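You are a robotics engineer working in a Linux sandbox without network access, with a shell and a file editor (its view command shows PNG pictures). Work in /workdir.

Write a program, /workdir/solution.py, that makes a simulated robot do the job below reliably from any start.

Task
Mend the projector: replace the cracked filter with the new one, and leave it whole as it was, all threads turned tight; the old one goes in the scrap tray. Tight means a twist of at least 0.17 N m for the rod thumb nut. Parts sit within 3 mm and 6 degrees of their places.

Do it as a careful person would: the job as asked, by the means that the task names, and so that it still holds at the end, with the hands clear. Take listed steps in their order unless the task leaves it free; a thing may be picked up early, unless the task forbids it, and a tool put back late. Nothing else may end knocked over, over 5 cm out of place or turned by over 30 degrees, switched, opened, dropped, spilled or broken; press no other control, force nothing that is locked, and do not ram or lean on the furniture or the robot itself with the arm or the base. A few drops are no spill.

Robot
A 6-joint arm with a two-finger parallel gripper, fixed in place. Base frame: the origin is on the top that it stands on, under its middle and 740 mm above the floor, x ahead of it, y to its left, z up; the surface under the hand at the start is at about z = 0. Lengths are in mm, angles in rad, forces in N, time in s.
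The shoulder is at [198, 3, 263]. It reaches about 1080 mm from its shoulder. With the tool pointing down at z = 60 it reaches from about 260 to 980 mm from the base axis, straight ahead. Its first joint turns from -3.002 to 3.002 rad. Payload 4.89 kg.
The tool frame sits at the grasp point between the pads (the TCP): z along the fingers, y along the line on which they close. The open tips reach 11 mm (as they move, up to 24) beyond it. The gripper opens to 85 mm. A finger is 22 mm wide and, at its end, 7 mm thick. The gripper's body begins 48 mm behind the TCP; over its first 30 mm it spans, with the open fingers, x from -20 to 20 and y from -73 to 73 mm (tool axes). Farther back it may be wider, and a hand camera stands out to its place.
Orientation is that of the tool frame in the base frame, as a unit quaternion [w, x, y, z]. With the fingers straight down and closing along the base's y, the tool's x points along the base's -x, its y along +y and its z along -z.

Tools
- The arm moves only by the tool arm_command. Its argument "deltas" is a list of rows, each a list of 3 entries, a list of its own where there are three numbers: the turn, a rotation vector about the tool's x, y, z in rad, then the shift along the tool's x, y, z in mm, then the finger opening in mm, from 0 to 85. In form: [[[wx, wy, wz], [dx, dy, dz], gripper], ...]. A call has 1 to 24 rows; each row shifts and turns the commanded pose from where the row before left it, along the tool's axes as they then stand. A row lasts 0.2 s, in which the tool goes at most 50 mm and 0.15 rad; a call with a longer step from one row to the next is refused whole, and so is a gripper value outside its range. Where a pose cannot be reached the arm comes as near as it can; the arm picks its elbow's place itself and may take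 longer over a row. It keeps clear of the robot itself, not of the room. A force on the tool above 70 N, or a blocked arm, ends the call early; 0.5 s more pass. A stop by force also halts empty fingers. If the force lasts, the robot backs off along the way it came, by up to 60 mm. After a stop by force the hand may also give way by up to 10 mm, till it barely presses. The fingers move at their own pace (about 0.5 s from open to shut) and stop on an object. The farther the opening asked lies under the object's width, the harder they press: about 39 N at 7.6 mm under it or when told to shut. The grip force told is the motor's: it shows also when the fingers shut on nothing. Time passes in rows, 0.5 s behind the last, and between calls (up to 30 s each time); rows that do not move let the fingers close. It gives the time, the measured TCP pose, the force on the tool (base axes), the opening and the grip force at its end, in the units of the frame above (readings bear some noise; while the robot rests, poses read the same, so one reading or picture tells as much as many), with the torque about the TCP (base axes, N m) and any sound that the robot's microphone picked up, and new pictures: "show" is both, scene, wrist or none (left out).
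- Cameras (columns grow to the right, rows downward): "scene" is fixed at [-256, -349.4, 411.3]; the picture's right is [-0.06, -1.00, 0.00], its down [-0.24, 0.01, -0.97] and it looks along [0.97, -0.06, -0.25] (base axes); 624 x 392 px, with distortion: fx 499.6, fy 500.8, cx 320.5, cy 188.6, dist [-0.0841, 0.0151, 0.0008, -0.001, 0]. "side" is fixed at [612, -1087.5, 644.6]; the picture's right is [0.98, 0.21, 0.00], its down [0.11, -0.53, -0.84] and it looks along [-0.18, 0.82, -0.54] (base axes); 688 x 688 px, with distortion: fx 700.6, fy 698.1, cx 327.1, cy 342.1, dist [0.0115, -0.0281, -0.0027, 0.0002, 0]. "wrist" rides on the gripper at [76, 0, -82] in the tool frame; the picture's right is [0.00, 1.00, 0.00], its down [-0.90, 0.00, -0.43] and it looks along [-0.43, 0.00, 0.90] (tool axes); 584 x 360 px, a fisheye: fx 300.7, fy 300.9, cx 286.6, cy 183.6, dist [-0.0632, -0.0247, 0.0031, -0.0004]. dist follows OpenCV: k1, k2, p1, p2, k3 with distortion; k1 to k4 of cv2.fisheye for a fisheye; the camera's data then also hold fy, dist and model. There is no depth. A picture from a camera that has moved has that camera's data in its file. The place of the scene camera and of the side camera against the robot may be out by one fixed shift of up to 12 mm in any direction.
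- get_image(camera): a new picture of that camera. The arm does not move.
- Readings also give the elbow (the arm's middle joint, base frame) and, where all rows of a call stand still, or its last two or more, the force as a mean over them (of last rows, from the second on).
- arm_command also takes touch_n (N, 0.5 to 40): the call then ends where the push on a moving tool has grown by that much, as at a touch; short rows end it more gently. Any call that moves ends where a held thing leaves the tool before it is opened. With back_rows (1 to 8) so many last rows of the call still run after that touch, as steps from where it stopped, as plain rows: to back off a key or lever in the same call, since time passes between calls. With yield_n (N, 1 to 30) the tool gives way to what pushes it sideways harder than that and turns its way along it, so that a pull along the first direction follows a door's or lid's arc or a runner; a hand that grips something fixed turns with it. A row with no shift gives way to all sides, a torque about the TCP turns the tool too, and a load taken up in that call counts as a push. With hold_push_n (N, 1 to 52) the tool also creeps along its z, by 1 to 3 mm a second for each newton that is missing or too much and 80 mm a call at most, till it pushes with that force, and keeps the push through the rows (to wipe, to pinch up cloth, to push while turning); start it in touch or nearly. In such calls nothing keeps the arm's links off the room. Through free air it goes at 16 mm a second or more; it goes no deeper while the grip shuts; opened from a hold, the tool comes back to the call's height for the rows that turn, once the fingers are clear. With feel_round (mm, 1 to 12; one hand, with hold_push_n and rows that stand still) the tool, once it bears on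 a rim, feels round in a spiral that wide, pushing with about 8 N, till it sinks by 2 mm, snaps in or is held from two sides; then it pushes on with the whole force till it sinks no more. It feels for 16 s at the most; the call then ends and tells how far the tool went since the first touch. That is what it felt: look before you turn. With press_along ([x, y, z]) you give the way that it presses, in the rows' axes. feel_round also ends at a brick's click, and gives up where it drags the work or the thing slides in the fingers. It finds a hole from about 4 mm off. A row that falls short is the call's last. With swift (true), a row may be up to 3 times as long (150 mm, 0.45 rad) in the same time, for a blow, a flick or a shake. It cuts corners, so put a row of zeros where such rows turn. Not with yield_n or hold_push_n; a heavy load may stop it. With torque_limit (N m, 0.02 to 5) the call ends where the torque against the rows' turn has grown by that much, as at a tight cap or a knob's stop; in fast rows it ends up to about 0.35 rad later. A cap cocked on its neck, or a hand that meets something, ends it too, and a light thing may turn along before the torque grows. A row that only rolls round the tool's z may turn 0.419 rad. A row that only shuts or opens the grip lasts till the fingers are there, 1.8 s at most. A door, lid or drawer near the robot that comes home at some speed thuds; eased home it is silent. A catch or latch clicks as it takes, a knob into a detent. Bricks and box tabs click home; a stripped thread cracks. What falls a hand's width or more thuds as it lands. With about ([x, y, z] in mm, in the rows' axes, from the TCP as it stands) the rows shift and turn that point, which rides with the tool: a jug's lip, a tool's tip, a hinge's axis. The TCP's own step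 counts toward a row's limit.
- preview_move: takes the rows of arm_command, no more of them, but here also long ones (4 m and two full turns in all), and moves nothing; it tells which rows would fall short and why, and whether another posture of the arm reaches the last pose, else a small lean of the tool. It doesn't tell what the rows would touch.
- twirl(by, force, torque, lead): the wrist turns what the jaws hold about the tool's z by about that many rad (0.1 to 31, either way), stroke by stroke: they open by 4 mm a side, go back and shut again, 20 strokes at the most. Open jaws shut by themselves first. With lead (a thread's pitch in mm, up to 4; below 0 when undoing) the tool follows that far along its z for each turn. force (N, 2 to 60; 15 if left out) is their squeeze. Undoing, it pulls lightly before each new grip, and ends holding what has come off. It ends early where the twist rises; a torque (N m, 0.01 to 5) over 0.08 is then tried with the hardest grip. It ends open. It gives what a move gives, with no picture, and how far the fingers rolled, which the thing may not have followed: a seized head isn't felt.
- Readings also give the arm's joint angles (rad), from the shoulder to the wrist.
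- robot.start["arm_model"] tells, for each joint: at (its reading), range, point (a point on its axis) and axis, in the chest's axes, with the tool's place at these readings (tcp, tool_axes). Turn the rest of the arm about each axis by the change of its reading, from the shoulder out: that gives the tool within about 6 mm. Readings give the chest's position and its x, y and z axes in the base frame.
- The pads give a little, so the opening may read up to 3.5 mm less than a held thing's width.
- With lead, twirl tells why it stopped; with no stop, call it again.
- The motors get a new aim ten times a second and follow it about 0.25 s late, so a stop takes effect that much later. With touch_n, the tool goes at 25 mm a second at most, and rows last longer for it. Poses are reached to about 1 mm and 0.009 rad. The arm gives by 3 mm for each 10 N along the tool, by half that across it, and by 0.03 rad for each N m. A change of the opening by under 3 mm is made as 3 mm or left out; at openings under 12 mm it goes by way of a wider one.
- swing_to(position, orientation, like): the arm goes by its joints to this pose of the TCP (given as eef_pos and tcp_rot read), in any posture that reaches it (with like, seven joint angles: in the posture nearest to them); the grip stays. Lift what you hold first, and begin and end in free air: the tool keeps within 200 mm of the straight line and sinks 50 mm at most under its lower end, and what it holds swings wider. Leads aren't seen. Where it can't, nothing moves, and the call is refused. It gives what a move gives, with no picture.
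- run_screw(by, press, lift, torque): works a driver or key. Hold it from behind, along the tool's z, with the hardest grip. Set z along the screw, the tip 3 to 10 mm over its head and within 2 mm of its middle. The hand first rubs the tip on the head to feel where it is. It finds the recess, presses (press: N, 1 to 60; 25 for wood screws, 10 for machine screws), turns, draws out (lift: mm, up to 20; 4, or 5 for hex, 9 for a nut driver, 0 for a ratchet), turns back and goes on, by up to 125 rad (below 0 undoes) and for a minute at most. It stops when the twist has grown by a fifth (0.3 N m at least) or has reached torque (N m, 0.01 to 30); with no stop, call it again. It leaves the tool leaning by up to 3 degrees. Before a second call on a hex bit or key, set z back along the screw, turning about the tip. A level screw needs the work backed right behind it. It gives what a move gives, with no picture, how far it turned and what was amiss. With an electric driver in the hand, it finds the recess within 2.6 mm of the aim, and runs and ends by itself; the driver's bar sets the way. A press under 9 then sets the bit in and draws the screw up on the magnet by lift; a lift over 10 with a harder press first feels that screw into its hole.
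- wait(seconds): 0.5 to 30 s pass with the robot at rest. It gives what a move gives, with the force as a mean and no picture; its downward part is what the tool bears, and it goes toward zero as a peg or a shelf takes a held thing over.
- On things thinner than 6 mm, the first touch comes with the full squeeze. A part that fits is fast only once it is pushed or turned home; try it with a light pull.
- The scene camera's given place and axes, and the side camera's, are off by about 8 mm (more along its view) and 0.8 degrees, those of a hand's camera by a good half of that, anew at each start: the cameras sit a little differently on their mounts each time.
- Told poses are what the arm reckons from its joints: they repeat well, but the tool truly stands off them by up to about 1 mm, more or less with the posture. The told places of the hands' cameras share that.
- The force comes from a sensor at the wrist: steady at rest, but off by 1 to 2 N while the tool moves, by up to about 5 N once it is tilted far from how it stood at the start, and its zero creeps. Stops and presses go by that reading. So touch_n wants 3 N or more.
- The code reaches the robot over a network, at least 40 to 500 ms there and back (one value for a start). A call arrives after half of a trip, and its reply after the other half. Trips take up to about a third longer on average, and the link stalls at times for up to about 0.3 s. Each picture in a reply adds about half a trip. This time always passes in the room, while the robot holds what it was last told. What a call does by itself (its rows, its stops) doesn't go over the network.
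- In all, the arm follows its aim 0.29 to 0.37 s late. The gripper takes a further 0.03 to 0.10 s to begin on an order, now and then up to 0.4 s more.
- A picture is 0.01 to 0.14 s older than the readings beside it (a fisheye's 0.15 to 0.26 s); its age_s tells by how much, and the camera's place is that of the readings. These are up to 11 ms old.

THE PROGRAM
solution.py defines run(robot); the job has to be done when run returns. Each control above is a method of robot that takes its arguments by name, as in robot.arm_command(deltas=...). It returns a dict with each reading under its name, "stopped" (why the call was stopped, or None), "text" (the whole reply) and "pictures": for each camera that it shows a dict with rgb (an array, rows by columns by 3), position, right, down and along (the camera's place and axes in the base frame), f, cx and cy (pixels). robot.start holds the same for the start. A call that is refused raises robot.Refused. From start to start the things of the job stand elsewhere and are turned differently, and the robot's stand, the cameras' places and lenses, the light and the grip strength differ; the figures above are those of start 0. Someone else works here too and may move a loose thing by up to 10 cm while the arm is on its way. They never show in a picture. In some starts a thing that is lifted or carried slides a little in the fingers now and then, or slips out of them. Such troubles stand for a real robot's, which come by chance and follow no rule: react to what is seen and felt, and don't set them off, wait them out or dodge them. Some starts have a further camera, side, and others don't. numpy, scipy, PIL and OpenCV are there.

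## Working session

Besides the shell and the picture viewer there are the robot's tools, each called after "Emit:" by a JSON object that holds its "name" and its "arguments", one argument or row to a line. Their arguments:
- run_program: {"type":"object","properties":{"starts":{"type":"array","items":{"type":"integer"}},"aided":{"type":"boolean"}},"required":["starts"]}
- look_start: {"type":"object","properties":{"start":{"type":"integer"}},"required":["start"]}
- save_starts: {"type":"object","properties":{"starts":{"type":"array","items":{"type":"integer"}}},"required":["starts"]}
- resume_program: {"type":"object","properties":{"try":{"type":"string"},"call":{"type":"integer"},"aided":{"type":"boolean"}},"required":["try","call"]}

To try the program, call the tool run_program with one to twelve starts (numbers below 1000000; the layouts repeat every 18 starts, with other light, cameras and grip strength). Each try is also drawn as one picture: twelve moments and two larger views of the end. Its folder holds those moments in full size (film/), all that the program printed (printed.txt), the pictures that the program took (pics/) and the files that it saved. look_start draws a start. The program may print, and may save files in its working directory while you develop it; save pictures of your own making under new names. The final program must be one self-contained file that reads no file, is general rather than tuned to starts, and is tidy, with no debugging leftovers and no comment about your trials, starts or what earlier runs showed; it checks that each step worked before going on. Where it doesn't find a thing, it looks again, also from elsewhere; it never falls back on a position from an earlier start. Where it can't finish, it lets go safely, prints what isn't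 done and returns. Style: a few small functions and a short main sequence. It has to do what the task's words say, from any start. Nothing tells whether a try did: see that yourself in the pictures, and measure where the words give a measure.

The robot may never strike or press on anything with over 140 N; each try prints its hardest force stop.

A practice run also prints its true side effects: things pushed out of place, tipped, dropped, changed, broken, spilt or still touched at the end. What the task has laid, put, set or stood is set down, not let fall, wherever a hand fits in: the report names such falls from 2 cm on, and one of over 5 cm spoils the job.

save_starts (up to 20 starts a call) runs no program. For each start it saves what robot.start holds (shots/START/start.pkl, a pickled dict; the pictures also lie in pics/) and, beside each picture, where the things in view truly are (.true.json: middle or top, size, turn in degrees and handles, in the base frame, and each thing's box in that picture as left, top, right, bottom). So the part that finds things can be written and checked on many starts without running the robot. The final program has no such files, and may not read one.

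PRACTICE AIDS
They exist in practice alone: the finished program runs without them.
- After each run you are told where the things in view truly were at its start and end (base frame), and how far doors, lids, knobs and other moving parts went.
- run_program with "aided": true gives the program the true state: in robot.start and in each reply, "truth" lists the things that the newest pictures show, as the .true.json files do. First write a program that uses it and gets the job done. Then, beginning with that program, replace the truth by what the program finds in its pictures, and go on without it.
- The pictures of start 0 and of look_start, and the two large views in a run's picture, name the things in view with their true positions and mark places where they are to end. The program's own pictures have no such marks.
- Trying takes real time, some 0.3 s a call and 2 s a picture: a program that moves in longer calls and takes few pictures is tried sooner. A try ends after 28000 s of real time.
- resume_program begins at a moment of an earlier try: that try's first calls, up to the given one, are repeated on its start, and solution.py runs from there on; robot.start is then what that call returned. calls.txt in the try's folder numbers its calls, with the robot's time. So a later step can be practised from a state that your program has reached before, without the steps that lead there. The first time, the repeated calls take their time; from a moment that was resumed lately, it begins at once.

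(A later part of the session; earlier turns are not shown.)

```bash
cd /workdir; cat dev/p3_job.py; cat dev/p4_dev.py; cat dev/build.sh
```

```text
# ---------------------------------------------------------------- finding things

def views_from(hand, places, z):
    """Pictures from above these (place, turn), taken one by one from as near as there is reach and known room."""
    if hand.aim[2, 3] < 60:
        hand.move(at_height(hand.aim, 70))
    hand.opening = 85.0
    for xy, turn in places:
        bearing = polar(xy)[1]
        for near in np.linspace(xy, ARM_AXIS + 480 * along(max(bearing, -1.5)), 4):
            goal = downward(near, z, bearing + np.pi + turn)
            lowest = hand.lowest([goal])[0]
            if (lowest < HIGH or not hand.room.views) and hand.travel(at_height(goal, max(z, lowest))):
                yield hand.look()
                break


def views_of(hand, xy, z):
    return views_from(hand, [(xy, turn) for turn in (-1.2, 0, 1.2)], z)


def search(hand, centres):
    """Pictures from high up: first round these places, then all over the bench."""
    steps = (-70, -110), (-70, 110), (-240, 0), (120, -110), (120, 110), (-140, -280), (-140, 280)
    places = [place(upright(xy, 0, polar(xy)[1]), (*step, 0))[:2] for xy in centres for step in steps]
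    places += [ARM_AXIS + radius * along(bearing) for radius in (350, 650) for bearing in np.arange(-2, 1.6, .5)]
    return views_from(hand, [(xy, 0) for xy in places], HIGH + 40)


def find_projector(hand):
    """Search for the projector, first round the red tray as the fixed cameras show it."""
    fixed = [View(picture) for name, picture in hand.robot.start["pictures"].items() if name != "wrist"]
    for view in search(hand, [point[:2] for view in fixed for point in patches(view, TRAY, (400, -100), 850)][:1]):
        for rough in spot([view], PROJECTOR, view.origin, 480):
            if abs(rough.pose[2, 3]) < 30 and (projector := survey(hand, rough.pose)):
                return projector
    raise Setback("the projector is not to be seen")


def survey(hand, rough):
    """Look at the projector from several sides, which gives its exact pose and calibrates the camera."""
    square = heading_of(rough) + np.round((rest_heading(xy_of(rough)) - heading_of(rough)) / (np.pi / 2)) * np.pi / 2
    sightings = []
    for turn, back, side, z in ((0, 20, 0, 230), (-1, 15, 60, 160), (-1, 15, -60, 160), (0, 15, 60, 160),
                                (0, 15, -60, 160), (1, 15, 60, 160), (1, 15, -60, 160), (1, 20, 0, 150)):
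        goal = downward(xy_of(rough), z, square + turn * np.pi / 2) @ frame((-back, side, 0))
        if hand.reaches(goal):
            hand.move(goal)
            view = hand.look()
            sightings += [(view, thing.pose) for thing in spot([view], PROJECTOR, xy_of(rough), 50)]
    if len(sightings) < 5:
        return None
    hand.mount, pose, share = calibrate(sightings)
    log("cal", len(sightings), hand.mount[:3], hand.mount[3:] * 1e3, xy_of(pose), np.degrees(heading_of(pose)), share)
    hand.room = Room(View(view.lens, hand.mount) for view in hand.room.views)
    hand.room.add_projector(pose)
    return best([Thing(share, PROJECTOR, pose)])


def amid_bench(view, kind):
    """The places of the kind's patches that have bench or tray round them."""
    ring = np.c_[(abs(kind.outline[:, 0]).max() + 20) * along(np.arange(24) * np.pi / 12), np.zeros(24)]
    return [point[:2] for point in patches(view, kind, view.origin, 450)
            if np.isfinite(view.floor_behind(point + ring)).mean() > .35]


def leads(hand, projector, kinds):
    """Places where such a thing may lie: from the latest pictures, on the projector, then from a new search."""
    for kind, view in product(kinds, reversed(hand.room.views)):
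        yield from amid_bench(view, kind)
    yield xy_of(projector)
    for view in search(hand, [xy_of(projector)]):
        yield from (xy for kind in kinds for xy in amid_bench(view, kind))


def lies_loose(thing, projector):
    """Whether the thing lies beside the projector or on top of it: it is no part of it, nor printed on the leaflet."""
    points = place(np.linalg.inv(projector) @ thing.pose, thing.kind.outline[:, :3])
    (x, y, z), bottom = abs(points.mean(0)), points[:, 2].min()
    beside = (x > 45 or y > 25) and -6 < bottom < 28
    on_top = x < 50 and y < 30 and z > FILTER_SEAT and bottom < ROD_TOP + 3
    return beside or on_top and np.hypot(x - ROD_X, y) > 5


def locate(hand, projector, name, kinds, wanted=lambda views, thing: True):
    """Follow the leads, with a close look from three sides, till one of them is the loose thing that is wanted."""
    checked = []
    for xy in leads(hand, projector, kinds):
        if all(np.linalg.norm(xy - other) > 50 for other in checked):
            checked.append(xy)
            views = list(views_of(hand, xy, 100))
            for thing in (thing for kind in kinds if views for thing in spot(views, kind, xy, 2 * kind.width + 40)):
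                log("seen", name, KN(thing), thing.pose[:3, 3], np.degrees([tilt_of(thing.pose), heading_of(thing.pose)]), thing.share, "lead", xy)
                if lies_loose(thing, projector) and wanted(views, thing):
                    return thing
    raise Setback(f"the {name} is not to be seen")


def locate_filter(hand, projector, cracked):
    """The filter that is on the rods, else the loose one; one that is not face up may be either."""
    return (on_rods(hand, FITTED_FILTER, raised(projector, FILTER_SEAT))
            or locate(hand, projector, "cracked filter" if cracked else "new filter", [FILTER, FILTER_FACE_DOWN],
                      lambda views, thing: tilt_of(thing.pose) > 1 or is_cracked(views, thing.pose) == cracked))


def on_rods(hand, kind, seat):
    """The part that is on the rods, on this seat or over it; None if there is none."""
    views = list(views_of(hand, xy_of(seat), NEAR + 25))
    if len(views) < 2:
        raise Setback("the projector is out of reach")
    things = [fit(views, kind, at_height(seat, z), THREADED) for z in np.arange(seat[2, 3], ROD_TOP + 1, 6)]
    log("on rods", KN(things[0]), len(views), [(t.share, (t.pose - seat)[:3, 3]) for t in [max(things, key=lambda t: t.share)]])
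    return best(thing for thing in things
                if apart(thing.pose, seat) < 3 and seat[2, 3] - 7 < thing.pose[2, 3] < ROD_TOP + 4)


def is_seated(thing, seat):
    return thing is not None and abs(thing.pose[2, 3] - seat[2, 3]) < 2.5


def is_askew(thing):
    return tilt_of(thing.pose) > (.1 if thing.kind.period else .35)


# ---------------------------------------------------------------- handling

def grip_pose(thing, heading, lean=0.0, shift=0.0):
    """The tool's pose for holding the thing across its width, with the fingertips just above what it lies on."""
    x, y, z = place(thing.pose, (shift, 0, 8))
    sag = thing.kind.width / 2 * abs(thing.pose[2, 1]) * (thing.kind.period > 0)
    bottom = z - 8 if not is_askew(thing) else max(place(thing.pose, thing.kind.outline[:, :3])[:, 2].min(), 0)
    tips = downward((x, y), max(z - 6 - sag, bottom + 2 + 7 * abs(np.sin(lean))), heading)
    return tips @ frame(turn=(0, lean, 0)) @ frame((4 * np.sign(lean), 0, -tip_depth(thing.kind.width)))


def both_ways(xy, heading):
    """The heading and its opposite as far as the last joint has them in its range, the easier first."""
    rolls = wrap(heading - rest_heading(xy) + np.array([0, np.pi]))
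    return [rest_heading(xy) + roll for roll in sorted(rolls, key=abs) if abs(roll) < 2.75]


def round_about(xy):
    """Headings for handling a round thing, the easier for the last joint first."""
    return rest_heading(xy) + .6 * np.array([0, 1, -1, 2, -2, 3, -3])


def pitch(forward, up):
    """The lean of the hand that would bring an axis upright; half a turn counts as positive."""
    return wrap(np.arctan2(forward, up) - .6) + .6


def holds_on(thing, awkward):
    """The ways of gripping the thing, leaning so that a toppled one can be turned up; then ways that reach farther."""
    xy, (length, across, axis) = xy_of(thing.pose), thing.pose[:3, :3].T
    if thing.kind.period:
        length = length if abs(length[2]) < .7 else np.cross(across, (0, 0, 1))
        headings = both_ways(xy, np.arctan2(length[1], length[0]))
        spares, shifts = [heading + turn for turn in (0, .5, -.5) for heading in headings], (0, 20, -20)
    else:
        on_side = [heading + turn for turn in (0, .3, -.3) for heading in both_ways(xy, np.arctan2(axis[1], axis[0]))]
        spares, shifts = round_about(xy), (0,)
        headings = on_side if abs(axis[2]) < .9 else spares
    leans = {heading: -.6 * np.fix(np.clip(pitch(axis[:2] @ along(heading), axis[2]), -1, 1)) for heading in headings}
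    ways = dict.fromkeys((heading, part * lean) for part in (1, .5, 0) for heading, lean in leans.items())
    return ([grip_pose(thing, *way, shift) for shift in shifts[:3 if awkward else 1] for way in ways],
            [grip_pose(thing, way, lean, shift) for lean, way, shift in product((.4, -.4, .7, -.7), spares, shifts)])


def rest_pose(hand, xy, z, heading):
    """The tool's pose for setting its load down here, leaning so that the load is as upright as it can be."""
    x, y, down = hand.load.pose[:3, 2]
    most = 1.3 if hand.load.kind.period else 1.0
    lean = np.clip([-y, pitch(x, -down) * (abs(y) < .8), 0], [-.5, -.6, 0], [.5, most, 0])
    pose = downward(xy, 0, heading) @ frame(turn=(0, lean[1], 0)) @ frame(turn=(lean[0], 0, 0))
    pose[:2, 3] -= place(pose @ hand.load.pose, (0, 0, 8))[:2] - xy
    return raised(pose, z - place(pose, hand.points())[:, 2].min())


def approach(hand, *choices):
    """Go to just above a pose from the first list that has one in reach; roomy and untried poses come first."""
    for goals in filter(None, choices):
        tries = [sum(apart(goal, old) < 10 and abs(roll_of(goal) - roll_of(old)) < .2 for old in hand.tried)
                 for goal in goals]
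        costs = hand.crowding(goals) + .002 * np.arange(len(goals)) + .15 * np.array(tries)
        log("costs", costs[:14], costs.argmin(), costs.min())
        for goal in (goals[i] for i in np.argsort(costs)):
            hand.tried.append(goal)
            if hand.travel(raised(goal, 42), goal):
                return goal
    raise Setback("the place is out of reach")


def hover(hand, thing, *choices):
    """Approach one of these poses at the thing, and see that it is still there."""
    goal = approach(hand, *choices)
    seen = fit([hand.look()], thing.kind, thing.pose, (1, 1, 1, .02, .02, .02), 1.5)
    log("hover", seen.share, (seen.pose - thing.pose)[:3, 3], goal[:3, 3], np.degrees([heading_of(goal), np.pi - tilt_of(goal)]))
    if seen.share < .7 * thing.kind.least:
        raise Setback("the thing is not where it was seen")
    return goal


def over_rods(hand, goal):
    if not hand.travel(at_height(goal, NEAR), goal):
        raise Setback("the projector is out of reach")


def straddle(hand, goal, short=5.0):
    """Lower the open fingers round a thing; they may end that much short of the goal."""
    hand.settle(at_height(goal, hand.aim[2, 3]))
    left = hand.feel(goal, 7.0)
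    log("straddle", left, hand.pose()[:3, 3] - goal[:3, 3])
    if left > short:
        hand.move(raised(hand.aim, 42))
        raise Setback("the fingers met something")


def let_go(hand, width):
    hand.grip(width + 14)
    hand.move(raised(hand.aim, 42))


def lift(hand, thing, rise):
    """Shut the fingers on the thing between them and draw it up; tells whether it is held square."""
    square = not is_askew(thing) and tilt_of(hand.aim) > np.pi - .1 and apart(hand.aim, thing.pose) < 8
    pose = upright(xy_of(hand.aim), thing.pose[2, 3], heading_of(hand.aim)) if square else thing.pose
    hand.grip(thing.kind.width - 9 if square else 0)
    log("grip", hand.state["grip_width"], hand.state["finger_force"], hand.state["wrist_force"])
    if hand.holds() and 9 < hand.state["grip_width"] < thing.kind.width + 4:
        hand.load = Thing(thing.share, FILTER if thing.kind.period else NUT, np.linalg.inv(hand.pose()) @ pose)
        if hand.feel(raised(hand.aim, rise), 15.0) < 3:
            return square
    let_go(hand, thing.kind.width)
    raise Setback("the part could not be lifted")


def pick(hand, thing):
    """Pick the thing up and tell that it is held; one that can't be held square is only set right on the bench."""
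    hand.grip(thing.kind.width + 14)
    goal = hover(hand, thing, *holds_on(thing, is_askew(thing) or len(hand.tried) > 1))
    if thing.kind.period and abs(goal[:3, 1] @ thing.pose[:3, 0]) > .3:
        hand.grip(80)  # the fingers come down aslant, and turn the filter as they shut
    straddle(hand, goal, 22 if is_askew(thing) else 7)
    if not lift(hand, thing, 42):
        park(hand)
    return hand.load is not None


def set_down(hand, goal):
    """Lower the held thing till it stands, and let go of it."""
    height = hand.feel(raised(goal, -12)) - 12
    log("set down", height, hand.state["eef_pos"], np.degrees(np.pi - tilt_of(goal)))
    hand.placed.append(xy_of(goal))
    if not -11 < height < 16:
        raise Setback("the part does not stand where it should")
    let_go(hand, hand.state["grip_width"])


def park(hand):
    """Set the held thing down on a free part of the bench."""
    spots = hand.room.free_spots(xy_of(hand.aim), hand.placed)
    set_down(hand, approach(hand, [rest_pose(hand, xy, 0, heading) for xy in spots for heading in round_about(xy)]))


def slide_on(hand, seat):
    """Lower the held part over the rods onto its seat, feeling for them if it meets their tips, and let go."""
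    over_rods(hand, seat @ np.linalg.inv(hand.load.pose))
    seen = fit([hand.look()], hand.load.kind, hand.pose() @ hand.load.pose, PINCHED)
    log("in hand", (np.linalg.inv(hand.pose()) @ seen.pose)[:3, 3], np.degrees(wrap(heading_of(seen.pose) - heading_of(hand.pose()))), seen.share, "was", hand.load.pose[:3, 3])
    goal = seat @ (np.linalg.inv(seen.pose) @ hand.pose() if seen.share > .5 else np.linalg.inv(hand.load.pose))
    hand.settle(raised(goal, ROD_TOP - seat[2, 3] + 7))
    for radius in (4, 8, None):
        height = hand.feel(raised(goal, -8)) - 8
        log("slide on", height, xy_of(hand.pose()) - xy_of(goal), hand.state["wrist_force"])
        if height < 6:
            return let_go(hand, hand.load.kind.width)
        if radius:
            hand.feel_round(radius)
            goal[:2, 3] = xy_of(hand.aim)
    hand.feel(at_height(hand.aim, NEAR), 15.0)
    raise Setback("the part does not go onto the rods")


def turn_nut(hand, seat, nut, sense, torque):
    """Take hold of the nut on its rod and turn it; tells why the turning stopped."""
    goal = grip_pose(nut._replace(pose=at_height(seat, max(seat[2, 3], nut.pose[2, 3]))), rest_heading(xy_of(seat)))
    hand.grip(NUT.width + 14)
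    over_rods(hand, goal)
    straddle(hand, goal)
    return next(filter(None, (hand.twirl(31 * sense, torque) for _ in range(4))), "")


# ---------------------------------------------------------------- the steps of the job
# Each step first looks: it tells that it is done only if it sees so, and otherwise does what is missing.

def take_off_nut(hand, projector, x):
    seat = projector @ frame((x, 0, NUT_SEAT))
    nut = on_rods(hand, NUT, seat)
    if nut is None:
        return True
    if "come off" not in turn_nut(hand, seat, nut, -1, .8):
        let_go(hand, NUT.width)
        raise Setback("the nut does not come off")
    lift(hand, nut._replace(pose=at_height(seat, hand.aim[2, 3] - tip_depth(NUT.width) - 2)), 18)
    park(hand)
    return False


def scrap_filter(hand, projector):
    tray = locate(hand, projector, "scrap tray", [TRAY])
    old = locate_filter(hand, projector, cracked=True)
    inside = (abs(place(np.linalg.inv(tray.pose) @ old.pose, FILTER.outline[:, :3])) < [62, 47, 26]).all()
    was_set_down = any(np.linalg.norm(xy_of(old.pose) - xy) < 10 for xy in hand.placed[-1:])
    if inside and (was_set_down or len(hand.tried) > 8):
        return True
    if pick(hand, old):
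        xy = xy_of(tray.pose)
        goals = [rest_pose(hand, xy, TRAY_FLOOR, heading) for heading in both_ways(xy, heading_of(tray.pose))]
        leaning = [goal @ frame(turn=(*.2 * way, 0)) for goal in goals for way in along(np.arange(4) * np.pi / 2)]
        set_down(hand, hover(hand, tray, goals, leaning))
    return False


def fit_filter(hand, projector):
    seat = upright(xy_of(projector), FILTER_SEAT, both_ways(xy_of(projector), heading_of(projector))[0])
    new = locate_filter(hand, projector, cracked=False)
    if new.kind is FITTED_FILTER and is_seated(new, seat):
        return True
    if pick(hand, new):
        slide_on(hand, seat)
    return False


def fit_nut(hand, projector, x):
    seat = projector @ frame((x, 0, NUT_SEAT))
    nut = on_rods(hand, NUT, seat)
    if nut is None:
        if pick(hand, locate(hand, projector, "nut", [NUT])):
            slide_on(hand, upright(xy_of(seat), THREAD_START, rest_heading(xy_of(seat))))
        return False
    if nut.pose[2, 3] < THREAD_START + 5:
        # It is drawn up twice, since a peak in the twist's reading can end the turning early.
        why = turn_nut(hand, seat, nut, 1, TIGHT) + hand.twirl(3, TIGHT)
        let_go(hand, NUT.width)
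        if "torque asked for" in why and is_seated(on_rods(hand, NUT, seat), seat):
            return True
    take_off_nut(hand, projector, x)
    return False


def withdraw(hand):
    return hand.travel(at_height(hand.aim, max(hand.aim[2, 3], 230)))


def until_done(hand, step, *arguments):
    """Repeat the step, each time with an empty hand, till it tells that it is done; None if it never does."""
    hand.tried.clear()
    for _ in range(ROUNDS):
        try:
            if hand.load:
                park(hand)
            log("==", step.__name__, arguments[1:])
            if result := step(hand, *arguments):
                return result
        except (Setback, hand.robot.Refused) as setback:
            print(f"{step.__name__.replace('_', ' ')}: {setback}")
            log("SETBACK", setback)
    return None


def run(robot):
    hand = Hand(robot)
    steps = [("taking off the first nut", take_off_nut, -ROD_X),
             ("taking off the second nut", take_off_nut, ROD_X),
             ("putting the cracked filter in the tray", scrap_filter),
             ("fitting the new filter", fit_filter),
             ("screwing on the first nut", fit_nut, -ROD_X),
             ("screwing on the second nut", fit_nut, ROD_X)]
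    projector = until_done(hand, find_projector)
    while projector and steps and until_done(hand, steps[0][1], projector.pose, *steps[0][2:]):
        steps.pop(0)
    until_done(hand, withdraw)
    print("Not done: " + "; ".join(step[0] for step in steps) if steps else "The projector is mended.")


# ---- development only
import json as _json
np.set_printoptions(suppress=True, linewidth=200, precision=2)
_LOG = open("log.txt", "w", buffering=1)
_CALLS = open("trace.txt", "w", buffering=1)
_N = [0, 0.0]


def _fmt(x):
    if isinstance(x, (float, np.floating)):
        return round(float(x), 2)
    if isinstance(x, (list, tuple)):
        return [_fmt(v) for v in x]
    return x


def log(*a):
    print(f"#{_N[0]} {_N[1]:.0f}s", *[_fmt(x) for x in a], file=_LOG)


def KN(thing):
    return [k for k, v in globals().items() if v is thing.kind][0]


class _Spy:
    def __init__(self, robot):
        self._r, self.start, self.Refused = robot, robot.start, robot.Refused

    def __getattr__(self, name):
        def call(**kw):
            r = getattr(self._r, name)(**kw)
            _N[0] += 1
            if name == "preview_move":
                print(_N[0], name, r["text"][:200], file=_CALLS)
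                if "every" not in r["text"]:
                    log("PREVIEW", r["text"][:110])
                return r
            _N[1] = r.get("clock", _N[1])
            args = {k: (len(v), v[-1][2]) if k == "deltas" else v for k, v in kw.items()}
            skip = ("text", "pictures", "elbow", "chest position", "chest axes", "joint angles", "joints allow a turn about the tool's z of", "truth")
            print(_N[0], name, args, {k: v for k, v in r.items() if k not in skip}, file=_CALLS)
            if r.get("truth"):
                print("   truth", [(t["name"], t.get("centre"), t["yaw"], t.get("tilt")) for t in r["truth"] if "filter" in t["name"] or "nut" in t["name"] or "tray" in t["name"]], file=_CALLS)
            if r.get("stopped") and "as much as was asked" not in r["stopped"] and name != "twirl":
                log("STOP", r["stopped"], r.get("eef_pos"))
            if any("sound" in k or "heard" in k for k in r):
                log("SOUND", {k: v for k, v in r.items() if "sound" in k or "heard" in k})
            return r
        return call


_run = run


def run(robot):
    _run(_Spy(robot))
cd /workdir; cat dev/p1_vision.py dev/p2_hand.py dev/p3_job.py dev/p4_dev.py $@ > solution.py; python3 -m py_compile solution.py; date
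```

```bash
cd /workdir; cat dev/lib.py; cat dev/t12.py; cat dev/t14.py; cat dev/t18.py; cat dev/t19.py; ls start0/pics
```

```text
import json, glob, cv2, numpy as np
exec(''.join(open(f'/workdir/dev/{p}.py').read() for p in ('p1_vision','p2_hand','p3_job')))
def log(*a): pass
def KN(thing): return [k for k, v in globals().items() if v is thing.kind][0]
np.set_printoptions(suppress=True, linewidth=200, precision=2)
def load(f, mount=np.zeros(6)):
    d = json.load(open(f[:-4] + '.json')); d['rgb'] = cv2.imread(f)[..., ::-1].copy()
    return View(d, np.array(mount, float))
def mount_of(run):
    import re
    l = [l for l in open(run + '/log.txt') if ' cal ' in l][-1]
    a = [np.array(x.replace(',', ' ').split(), float) for x in re.findall(r'\[(.*?)\]', l)]
    return np.r_[a[0], a[1] / 1e3], upright(a[2], 0, np.radians(float(l.split()[-2])))
def draw(view, kind, pose, half=45, k=4):
    o, px, ac, st, fall = edge_profiles(view, kind.outline, pose, 0)
    c = px.mean(0).astype(int); im = cv2.copyMakeBorder(view.lens['rgb'][..., ::-1], half, half, half, half, 0)
    im = cv2.resize(im[c[1]:c[1] + 2 * half, c[0]:c[0] + 2 * half], None, fx=k, fy=k, interpolation=cv2.INTER_CUBIC)
    for p in px: cv2.circle(im, tuple(((p - c + half + .5) * k).astype(int).tolist()), 1, (255, 0, 255), -1)
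    return im
def pic(run, call):
    shows=[int(l.split()[0]) for l in open(run+'/trace.txt') if "'show': 'wrist'" in l]
    files=sorted(glob.glob(run+'/pics/*_wrist.png'),key=lambda f:int(f.split('/')[-1].split('_')[0]))[1:]
    return files[shows.index(call)]
exec(open('/workdir/dev/lib.py').read())
import time
def last_views(run,call,n=3):
    m,p=mount_of(run)
    shows=[int(l.split()[0]) for l in open(run+'/trace.txt') if "'show': 'wrist'" in l]
    i=shows.index(call)
    return [load(pic(run,c),m) for c in shows[i-n+1:i+1]]
def test(run,call,kind,xy,half=30):
    views=last_views(run,call)
    t0=time.time(); cr=crossings(views,kind,xy,half); out=[]
    k0=kind
    for c in cr:
        t=match(views,k0,c); print('  ',c,t and (place(t.pose,(0,0,7.5)),t.pose[:3,2],round(t.share,2),[round(find_edges(v,kind.outline,t.pose,0)[1],2) for v in views]))
        if t: out.append(t)
    print(run,call,len(cr),'%.1fs'%(time.time()-t0))
    if out:
        t=max(out,key=lambda t:t.share); row=[]
        for v in views:
            try: row.append(draw(v,kind,t.pose,30 if kind.period==0 else 60,5 if kind.period==0 else 3))
            except Exception as e: row.append(np.zeros((360,360,3),np.uint8))
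        return np.hstack([cv2.resize(r,(300,300)) for r in row])
    return np.zeros((300,900,3),np.uint8)
CASES=[('runs/013_start9',656,(44,-406)),('runs/013_start9',598,(404,-152)),('runs/013_start17',390,(788,100)),
  ('runs/013_start9',264,(208,-326)),('runs/013_start9',297,(148,-394)),('runs/013_start9',530,(319,-203)),
  ('runs/013_start9',208,(229,-396)),('runs/013_start17',354,(757,113))]
if __name__=='__main__':
    rows=[test(r,c,NUT,xy) for r,c,xy in CASES]
    cv2.imwrite('/tmp/m.png',np.vstack([np.hstack(rows[i:i+2]) for i in range(0,len(rows),2)]))
exec(open('/workdir/dev/lib.py').read())
import re,sys
from multiprocessing import Pool
def job(a):
    run,calls,xy,truth=a
    m,p=mount_of(run); views=[load(pic(run,c),m) for c in calls]
    out=[]
    for t in spot(views,NUT._replace(least=.4),xy,89):
        c=place(t.pose,(0,0,7.5)); d=min([np.linalg.norm(c-np.array(x)) for x in truth]+[999])
        out.append((run,calls[-1],c.round(0).tolist(),round(float(t.share),2),round(float(d),1),bool(lies_loose(t,p)),round(np.degrees(tilt_of(t.pose)))))
    return out
jobs=[]
for run in ('runs/013_start9','runs/013_start17'):
    L=open(run+'/trace.txt').read().split('\n'); S=[]
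    for i,l in enumerate(L):
        if "'show': 'wrist'" in l:
            pos=eval(re.search(r"'eef_pos': (\[.*?\])",l).group(1)); tr=eval(L[i+1].strip()[6:]) if L[i+1].strip().startswith('truth') else []
            S.append((int(l.split()[0]),pos,[t[1] for t in tr if 'nut' in t[0]]))
    i=10
    while i<len(S)-2:
        if all(np.hypot(S[i][1][0]-S[i+k][1][0],S[i][1][1]-S[i+k][1][1])<5 for k in (1,2)):
            jobs.append((run,[S[i+k][0] for k in range(3)],np.array(S[i][1][:2]),sum((S[i+k][2] for k in range(3)),[]))); i+=3
        else: i+=1
print(len(jobs))
R=sum(Pool(4).map(job,jobs),[])
print('true',sorted(r[3] for r in R if r[4]<4))
for r in R:
    if r[4]>=4: print(r)
import sys
exec(open('/workdir/dev/lib.py').read())
def near_views(run, xy, lo, hi):
    out=[]
    for l in open(run+'/trace.txt'):
        if "'show': 'wrist'" in l and lo<int(l.split()[0])<=hi:
            p=np.array(eval(l.split("'eef_pos': ")[1].split(']')[0]+']'))
            if np.linalg.norm(p[:2]-xy)<300: out.append(int(l.split()[0]))
    return out
if __name__=='__main__':
    rows=[]
    for run,xy,lo,hi in (("runs/023_start105",(196.7,-335.4),1151,1167),("runs/023_start105",(265,-302),1206,1225),("runs/023_start105",(374,-141),631,656),('runs/023_start105',(163,228),440,511),('runs/023_start105',(163,228),700,781)):
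        m,proj=mount_of(run); xy=np.array(xy)
        calls=near_views(run,xy,lo,hi); print(run,calls)
        views=[load(pic(run,c),m) for c in calls[-3:]]
        if not views: continue
        for v in views: print(v.origin, v.bench, patches(v,NUT,xy,89))
        print('cross',crossings(views,NUT,xy,89))
        ts=spot(views,NUT,xy,89)
        for t in ts: print(t.share,t.pose[:3,3],np.degrees(tilt_of(t.pose)),[round(find_edges(v,KNURL,t.pose,0)[1],2) for v in views])
        t=ts[0] if ts else fit(views,NUT,upright(xy,0),LOOSE)
        ims=[draw(v,NUT,t.pose) for v in views]
        rows.append(np.hstack(ims+[np.zeros_like(ims[0])]*(3-len(ims))))
    cv2.imwrite('dev/o.png',np.vstack(rows))
exec(open('/workdir/dev/lib.py').read())
run='runs/023_start105'
m,proj=mount_of(run)
a=[load(pic(run,c),m) for c in (481,613,795,1229)]
ims=[v.lens['rgb'][...,::-1] for v in a]
cv2.imwrite('dev/o.png',np.vstack([np.hstack(ims[:2]),np.hstack(ims[2:])]))
for v,p in zip(a,[(161,224,12),(161,224,12),(161,224,12),(272,-308,20)]):
    c=v.colours(v.project(np.array([[p]],float)))[0,0]; print(c, np.log((c+8)/(v.bench+8)), v.bench)
000_scene.json
000_scene.png
000_side.json
000_side.png
000_wrist.json
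000_wrist.png
```

```bash
cd /workdir; grep -v "travel\|costs\|PREVIEW" runs/023_start105/log.txt | sed 's/array//g' | cut -c1-200 | head -120
```

```text
#0 0s == find_projector []
#27 48s cal 6 [0.68 2.13 9.8 ] [-4.44 -2.73  4.37] [ 348.75 -125.82] 135.03 0.92
#27 48s == take_off_nut [-34.0]
#36 67s on rods NUT 3 [[1.0, ([-0.02, -0.24,  0.19])]]
#44 81s straddle 0.26 [0.2  0.15 0.26]
#45 148s twirl None -15.18 [372.5, -149.2, 122.7]
#46 223s twirl None -15.71 [372.6, -149.5, 125.6]
#47 269s twirl it has come off its thread and is still held -9.43 [372.7, -149.4, 131.5]
#48 270s grip 24.4 44.0 [1.1, 0.0, -1.1]
#53 283s set down 2.95 [460.6, -370.1, 29.3] 0.46
#55 286s == take_off_nut [-34.0]
#64 303s on rods NUT 3 [[0.17, ([ 2.02, -0.77,  3.4 ])]]
#64 303s == take_off_nut [34.0]
#73 320s on rods NUT 3 [[0.99, ([-0.02,  0.02, -0.02])]]
#81 334s straddle 0.15 [ 0.1  -0.01  0.15]
#82 400s twirl None -15.18 [324.6, -101.2, 122.5]
#83 474s twirl None -15.71 [324.7, -101.5, 125.4]
#84 520s twirl it has come off its thread and is still held -9.43 [325.0, -101.7, 131.7]
#85 521s grip 24.4 43.7 [1.0, -0.6, -0.5]
#91 536s set down -0.35 [195.8, -334.8, 26.0] 1.03
#93 539s == take_off_nut [34.0]
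#102 557s on rods NUT 3 [[0.18, ([-1.45,  1.97, 10.52])]]
#102 557s == scrap_filter []
#112 581s seen scrap tray TRAY [ 500.68 -200.39    0.  ] [  0.   134.98] 0.98 lead [ 506.2  -200.08]
#121 600s on rods FITTED_FILTER 3 [[1.0, ([ 0.08, -0.15, -0.41])]]
#125 607s hover 1.0 [-0.11  0.03  0.38] [ 348.83 -125.97   99.89] [135.03   0.  ]
#130 616s straddle 0.51 [ 0.07 -0.43  0.51]
#131 618s grip 43.9 37.1 [1.0, -0.5, 0.0]
#136 628s hover 0.62 [ 0.94 -0.42 -0.54] [ 500.71 -200.51   29.01] [134.98   0.  ]
#138 633s set down 3.69 [500.5, -200.6, 32.7] 0.0
#140 636s == scrap_filter []
#149 652s seen scrap tray TRAY [ 500.82 -200.13    0.  ] [  0.   135.06] 1.0 lead [ 504.16 -215.37]
#158 670s on rods FITTED_FILTER 3 [[1.0, ([  0.09,  -0.29, -19.46])]]
#167 689s seen cracked filter FILTER [ 500.18 -200.5     4.12] [  0.74 134.91] 0.99 lead [ 504.07 -201.19]
#167 689s == fit_filter []
#176 708s on rods FITTED_FILTER 3 [[1.0, ([ -0.07,  -0.21, -19.57])]]
#185 727s seen new filter FILTER [ 500.16 -200.63    4.08] [  0.75 134.83] 1.0 lead [ 504.04 -201.31]
#194 748s seen new filter FILTER [ 332.92 -332.01   -0.25] [ 0.91 40.08] 0.98 lead [ 332.66 -334.71]
#199 762s hover 0.98 [-0.18 -0.24 -0.42] [ 333.02 -332.08   24.05] [40.08  0.  ]
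#201 767s straddle 0.35 [-0.52 -0.02  0.35]
#202 769s grip 43.9 36.6 [0.5, -0.5, 0.7]
#206 778s in hand [ 0.7  -0.46 26.57] -0.07 0.66 was [ 0.19  0.07 24.85]
#212 788s slide on 0.12 [-0.2  -0.24] [0.8, -0.6, 0.5]
#214 791s == fit_filter []
#223 806s on rods FITTED_FILTER 3 [[1.0, ([-0.28, -0.09,  0.07])]]
#223 806s == fit_nut [-34.0]
#232 824s on rods NUT 3 [[0.17, ([ 2.19, -2.09,  0.87])]]
#241 843s seen nut NUT [ 460.84 -370.73    0.36] [ 1.37 -0.23] 0.98 lead [ 460.84 -368.45]
#245 852s hover 0.75 [-1.34  0.88  3.77] [ 460.65 -370.7    26.71] [123.14   0.  ]
#250 861s straddle 0.19 [0.25 0.2  0.19]
#251 862s grip 24.4 36.9 [0.6, -0.3, 0.2]
#255 871s in hand [ 0.54 -0.25 26.67] 0.06 0.98 was [ 0.2  -0.21 26.54]
#258 877s slide on -0.07 [0.03 0.06] [0.5, -0.3, 1.3]
#260 880s == fit_nut [-34.0]
#269 895s on rods NUT 3 [[0.92, ([-0.02, -0.14,  6.18])]]
#274 905s straddle 0.67 [-0.4  -0.05  0.67]
#275 970s twirl None 18.33 [372.7, -149.5, 123.8]
#276 1034s twirl None 15.71 [372.6, -149.5, 120.9]
#277 1070s twirl the twist at the wrist rose to the torque asked for 4.24 [372.8, -149.4, 118.3]
#278 1082s twirl the twist at the wrist rose to the torque asked for 0.02 [372.9, -149.5, 118.2]
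#289 1100s on rods NUT 3 [[1.0, ([ 0.17, -0.28,  0.14])]]
#289 1100s == fit_nut [34.0]
#298 1118s on rods NUT 3 [[0.19, ([-1.59,  1.81, 10.55])]]
#390 1391s SETBACK the nut is not to be seen
#390 1391s == fit_nut [34.0]
#399 1409s on rods NUT 3 [[0.21, ([-1.56,  1.98, 10.54])]]
#511 1617s seen nut NUT [160.7  233.73   9.85] [84.21 34.72] 0.65 lead [163.72 224.42]
#613 1681s hover 0.46 [0.87 0.98 1.92] [175.73 223.46  28.31] [153.07  34.38]
#615 1685s STOP stopped in row 7: the force on the tool passed its limit at 70 N (the readings are from after the stop); the commanded pose is now the measured one [175.2, 223.6, 50.6]
#616 1686s STOP stopped in row 3: the force on the tool passed its limit at 70 N (the readings are from after the stop); the commanded pose is now the measured one [175.3, 223.5, 49.3]
#617 1688s STOP stopped in row 4: the force on the tool passed its limit at 78 N (the readings are from after the stop); the commanded pose is now the measured one [175.2, 222.3, 46.0]
#618 1690s STOP stopped in row 4: the force on the tool passed its limit at 70 N (the readings are from after the stop); the commanded pose is now the measured one [176.1, 220.9, 43.5]
#618 1690s straddle 15.19 [ 0.37 -2.56 15.19]
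#619 1691s grip 0.0 35.2 [0.9, 0.5, -0.1]
#621 1694s SETBACK the part could not be lifted
#621 1694s == fit_nut [34.0]
#631 1714s on rods NUT 3 [[0.21, ([-1.38,  2.33, 10.46])]]
#656 1764s seen nut NUT [ 374.71 -141.51   12.23] [54.87 10.21] 0.66 lead [ 448.44 -201.29]
#781 1877s seen nut NUT [170.14 219.41  10.68] [93.43 41.65] 0.66 lead [163.79 225.26]
#795 1896s hover 0.59 [-1.7  -0.59 -3.77] [154.65 229.02  28.31] [-24.39  34.38]
#801 1906s straddle 0.31 [ 0.25 -0.22 -0.31]
#802 1907s grip 15.8 44.0 [1.0, -2.2, -1.0]
#837 1943s set down 19.44 [51.2, 323.3, 48.7] 37.74
#837 1943s SETBACK the part does not stand where it should
#851 1953s SETBACK the part slipped out of the fingers
#851 1953s == fit_nut [34.0]
#862 1982s on rods NUT 3 [[0.21, ([-1.8 ,  1.95, 10.35])]]
#1038 2219s seen nut NUT [ 373.12 -149.91   94.11] [0.82 0.07] 0.89 lead [ 355.95 -175.65]
#1140 2629s SETBACK the nut is not to be seen
#1140 2629s == fit_nut [34.0]
#1151 2658s on rods NUT 3 [[0.2, ([-1.38,  1.73, 10.27])]]
#1167 2691s seen nut NUT [ 197.43 -333.88   19.68] [164.6    1.36] 0.66 lead [ 196.72 -335.45]
#1183 2705s hover 0.44 [-3.42 -4.75 -6.24] [ 202.37 -327.13   30.34] [56.38 34.38]
#1188 2713s straddle 0.44 [-0.57  0.23 -0.44]
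#1189 2715s grip 24.8 44.1 [-0.8, -0.7, 0.2]
#1195 2732s set down 0.11 [291.8, -318.0, 23.0] 57.33
#1197 2735s == fit_nut [34.0]
#1206 2752s on rods NUT 3 [[0.19, ([-1.32,  1.56, 10.17])]]
#1225 2790s seen nut NUT [ 265.59 -302.1    12.23] [89.72 47.8 ] 0.86 lead [ 272.83 -309.69]
#1229 2799s hover 0.86 [-0.07  0.12 -0.24] [ 279.34 -314.4    28.62] [138.19  34.38]
#1231 2804s straddle 0.58 [-0.04  0.6   0.58]
#1232 2805s grip 24.8 43.9 [0.0, 0.6, 0.1]
#1243 2820s set down 0.18 [251.5, -395.9, 26.5] 34.38
#1245 2823s == fit_nut [34.0]
#1254 2841s on rods NUT 3 [[0.19, ([-1.4 ,  1.83, 10.31])]]
#1294 2924s seen nut NUT [ 257.55 -401.57    0.24] [4.19 0.27] 0.76 lead [ 194.77 -337.32]
#1298 2931s hover 0.98 [-0.36 -0.65 -0.23] [ 257.18 -402.02   26.57] [64.53  0.  ]
#1303 2940s straddle 0.43 [ 0.32 -0.08  0.43]
#1304 2942s grip 24.4 43.3 [0.2, -0.5, -0.5]
#1308 2952s in hand [-0.25 -0.49 26.64] 0.05 0.98 was [-0.23  0.1  26.56]
#1314 2961s slide on 0.16 [-0.11 -0.44] [0.7, -1.0, 0.5]
#1316 2964s == fit_nut [34.0]
#1325 2979s on rods NUT 3 [[0.93, ([-0.04, -0.14,  5.69])]]
#1330 2989s straddle 0.86 [0.4  0.19 0.86]
#1331 3054s twirl None 18.33 [324.6, -101.3, 123.9]
#1332 3118s twirl None 15.71 [324.9, -101.5, 121.9]
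#1333 3154s twirl the twist at the wrist rose to the torque asked for 4.22 [324.9, -101.5, 121.4]
#1334 3166s twirl the twist at the wrist rose to the torque asked for 0.0 [324.9, -101.5, 121.4]
#1345 3184s on rods NUT 3 [[1.0, ([-0.11,  0.1 ,  0.07])]]
#1345 3184s == withdraw []
```

View /workdir/start0/pics/000_side.png

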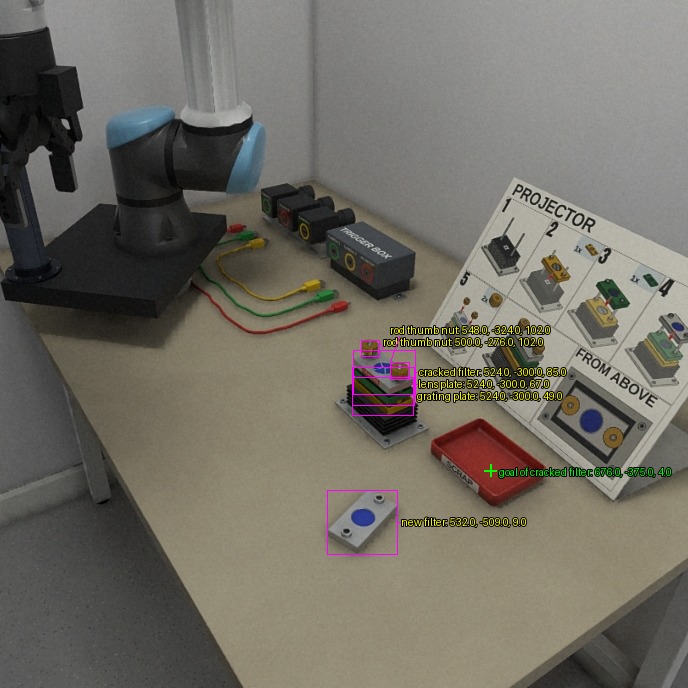

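View /workdir/start0/pics/000_scene.png

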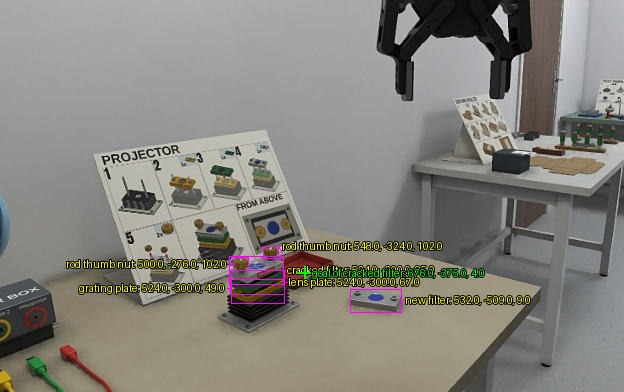

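```bash
cd /workdir; python3 -c "
import cv2, numpy as np
im=cv2.imread('runs/023_start100/pics/000_side.png') 
import glob
print(sorted(glob.glob('runs/023_start1*/pics/000_side.png')))
print(sorted(glob.glob('shots/*/pics/*side.png'))[:20])
"; ls runs/023_start100; ls runs/023_start100/film
```

```text
['runs/023_start100/pics/000_side.png', 'runs/023_start101/pics/000_side.png', 'runs/023_start102/pics/000_side.png', 'runs/023_start103/pics/000_side.png', 'runs/023_start104/pics/000_side.png', 'runs/023_start105/pics/000_side.png', 'runs/023_start106/pics/000_side.png', 'runs/023_start107/pics/000_side.png', 'runs/023_start108/pics/000_side.png', 'runs/023_start109/pics/000_side.png', 'runs/023_start110/pics/000_side.png', 'runs/023_start111/pics/000_side.png']
['shots/0/pics/000_side.png', 'shots/1/pics/000_side.png', 'shots/10/pics/000_side.png', 'shots/11/pics/000_side.png', 'shots/12/pics/000_side.png', 'shots/13/pics/000_side.png', 'shots/14/pics/000_side.png', 'shots/15/pics/000_side.png', 'shots/16/pics/000_side.png', 'shots/17/pics/000_side.png', 'shots/2/pics/000_side.png', 'shots/3/pics/000_side.png', 'shots/4/pics/000_side.png', 'shots/5/pics/000_side.png', 'shots/6/pics/000_side.png', 'shots/7/pics/000_side.png', 'shots/8/pics/000_side.png', 'shots/9/pics/000_side.png']
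calls.txt
film
film.png
log.txt
pics
printed.txt
solution.py
trace.txt
00_0s.png
01_30s.png
02_50s.png
03_135s.png
04_287s.png
05_458s.png
06_591s.png
07_693s.png
08_854s.png
09_1056s.png
10_1284s.png
11_1584s.png
```

```bash
cd /workdir; cat > dev/t20.py <<'E'
exec(open('/workdir/dev/lib.py').read())
run='runs/023_start102'
fs=sorted(glob.glob(run+'/pics/*_wrist.png'),key=lambda f:int(f.split('/')[-1].split('_')[0]))
ims=[cv2.imread(f) for f in fs[1:10]]
cv2.imwrite('dev/o.png',np.vstack([np.hstack(ims[i:i+3]) for i in (0,3,6)]))
E
python3 dev/t20.py; python3 -c "
import cv2,numpy as np
im=cv2.imread('/workdir/shots/0/pics/000_side.png')[170:510,420:688]
cv2.imwrite('/tmp/leaf.png',cv2.resize(im,None,fx=3.5,fy=3.5,interpolation=cv2.INTER_CUBIC))"
```

```text
(no output)
```

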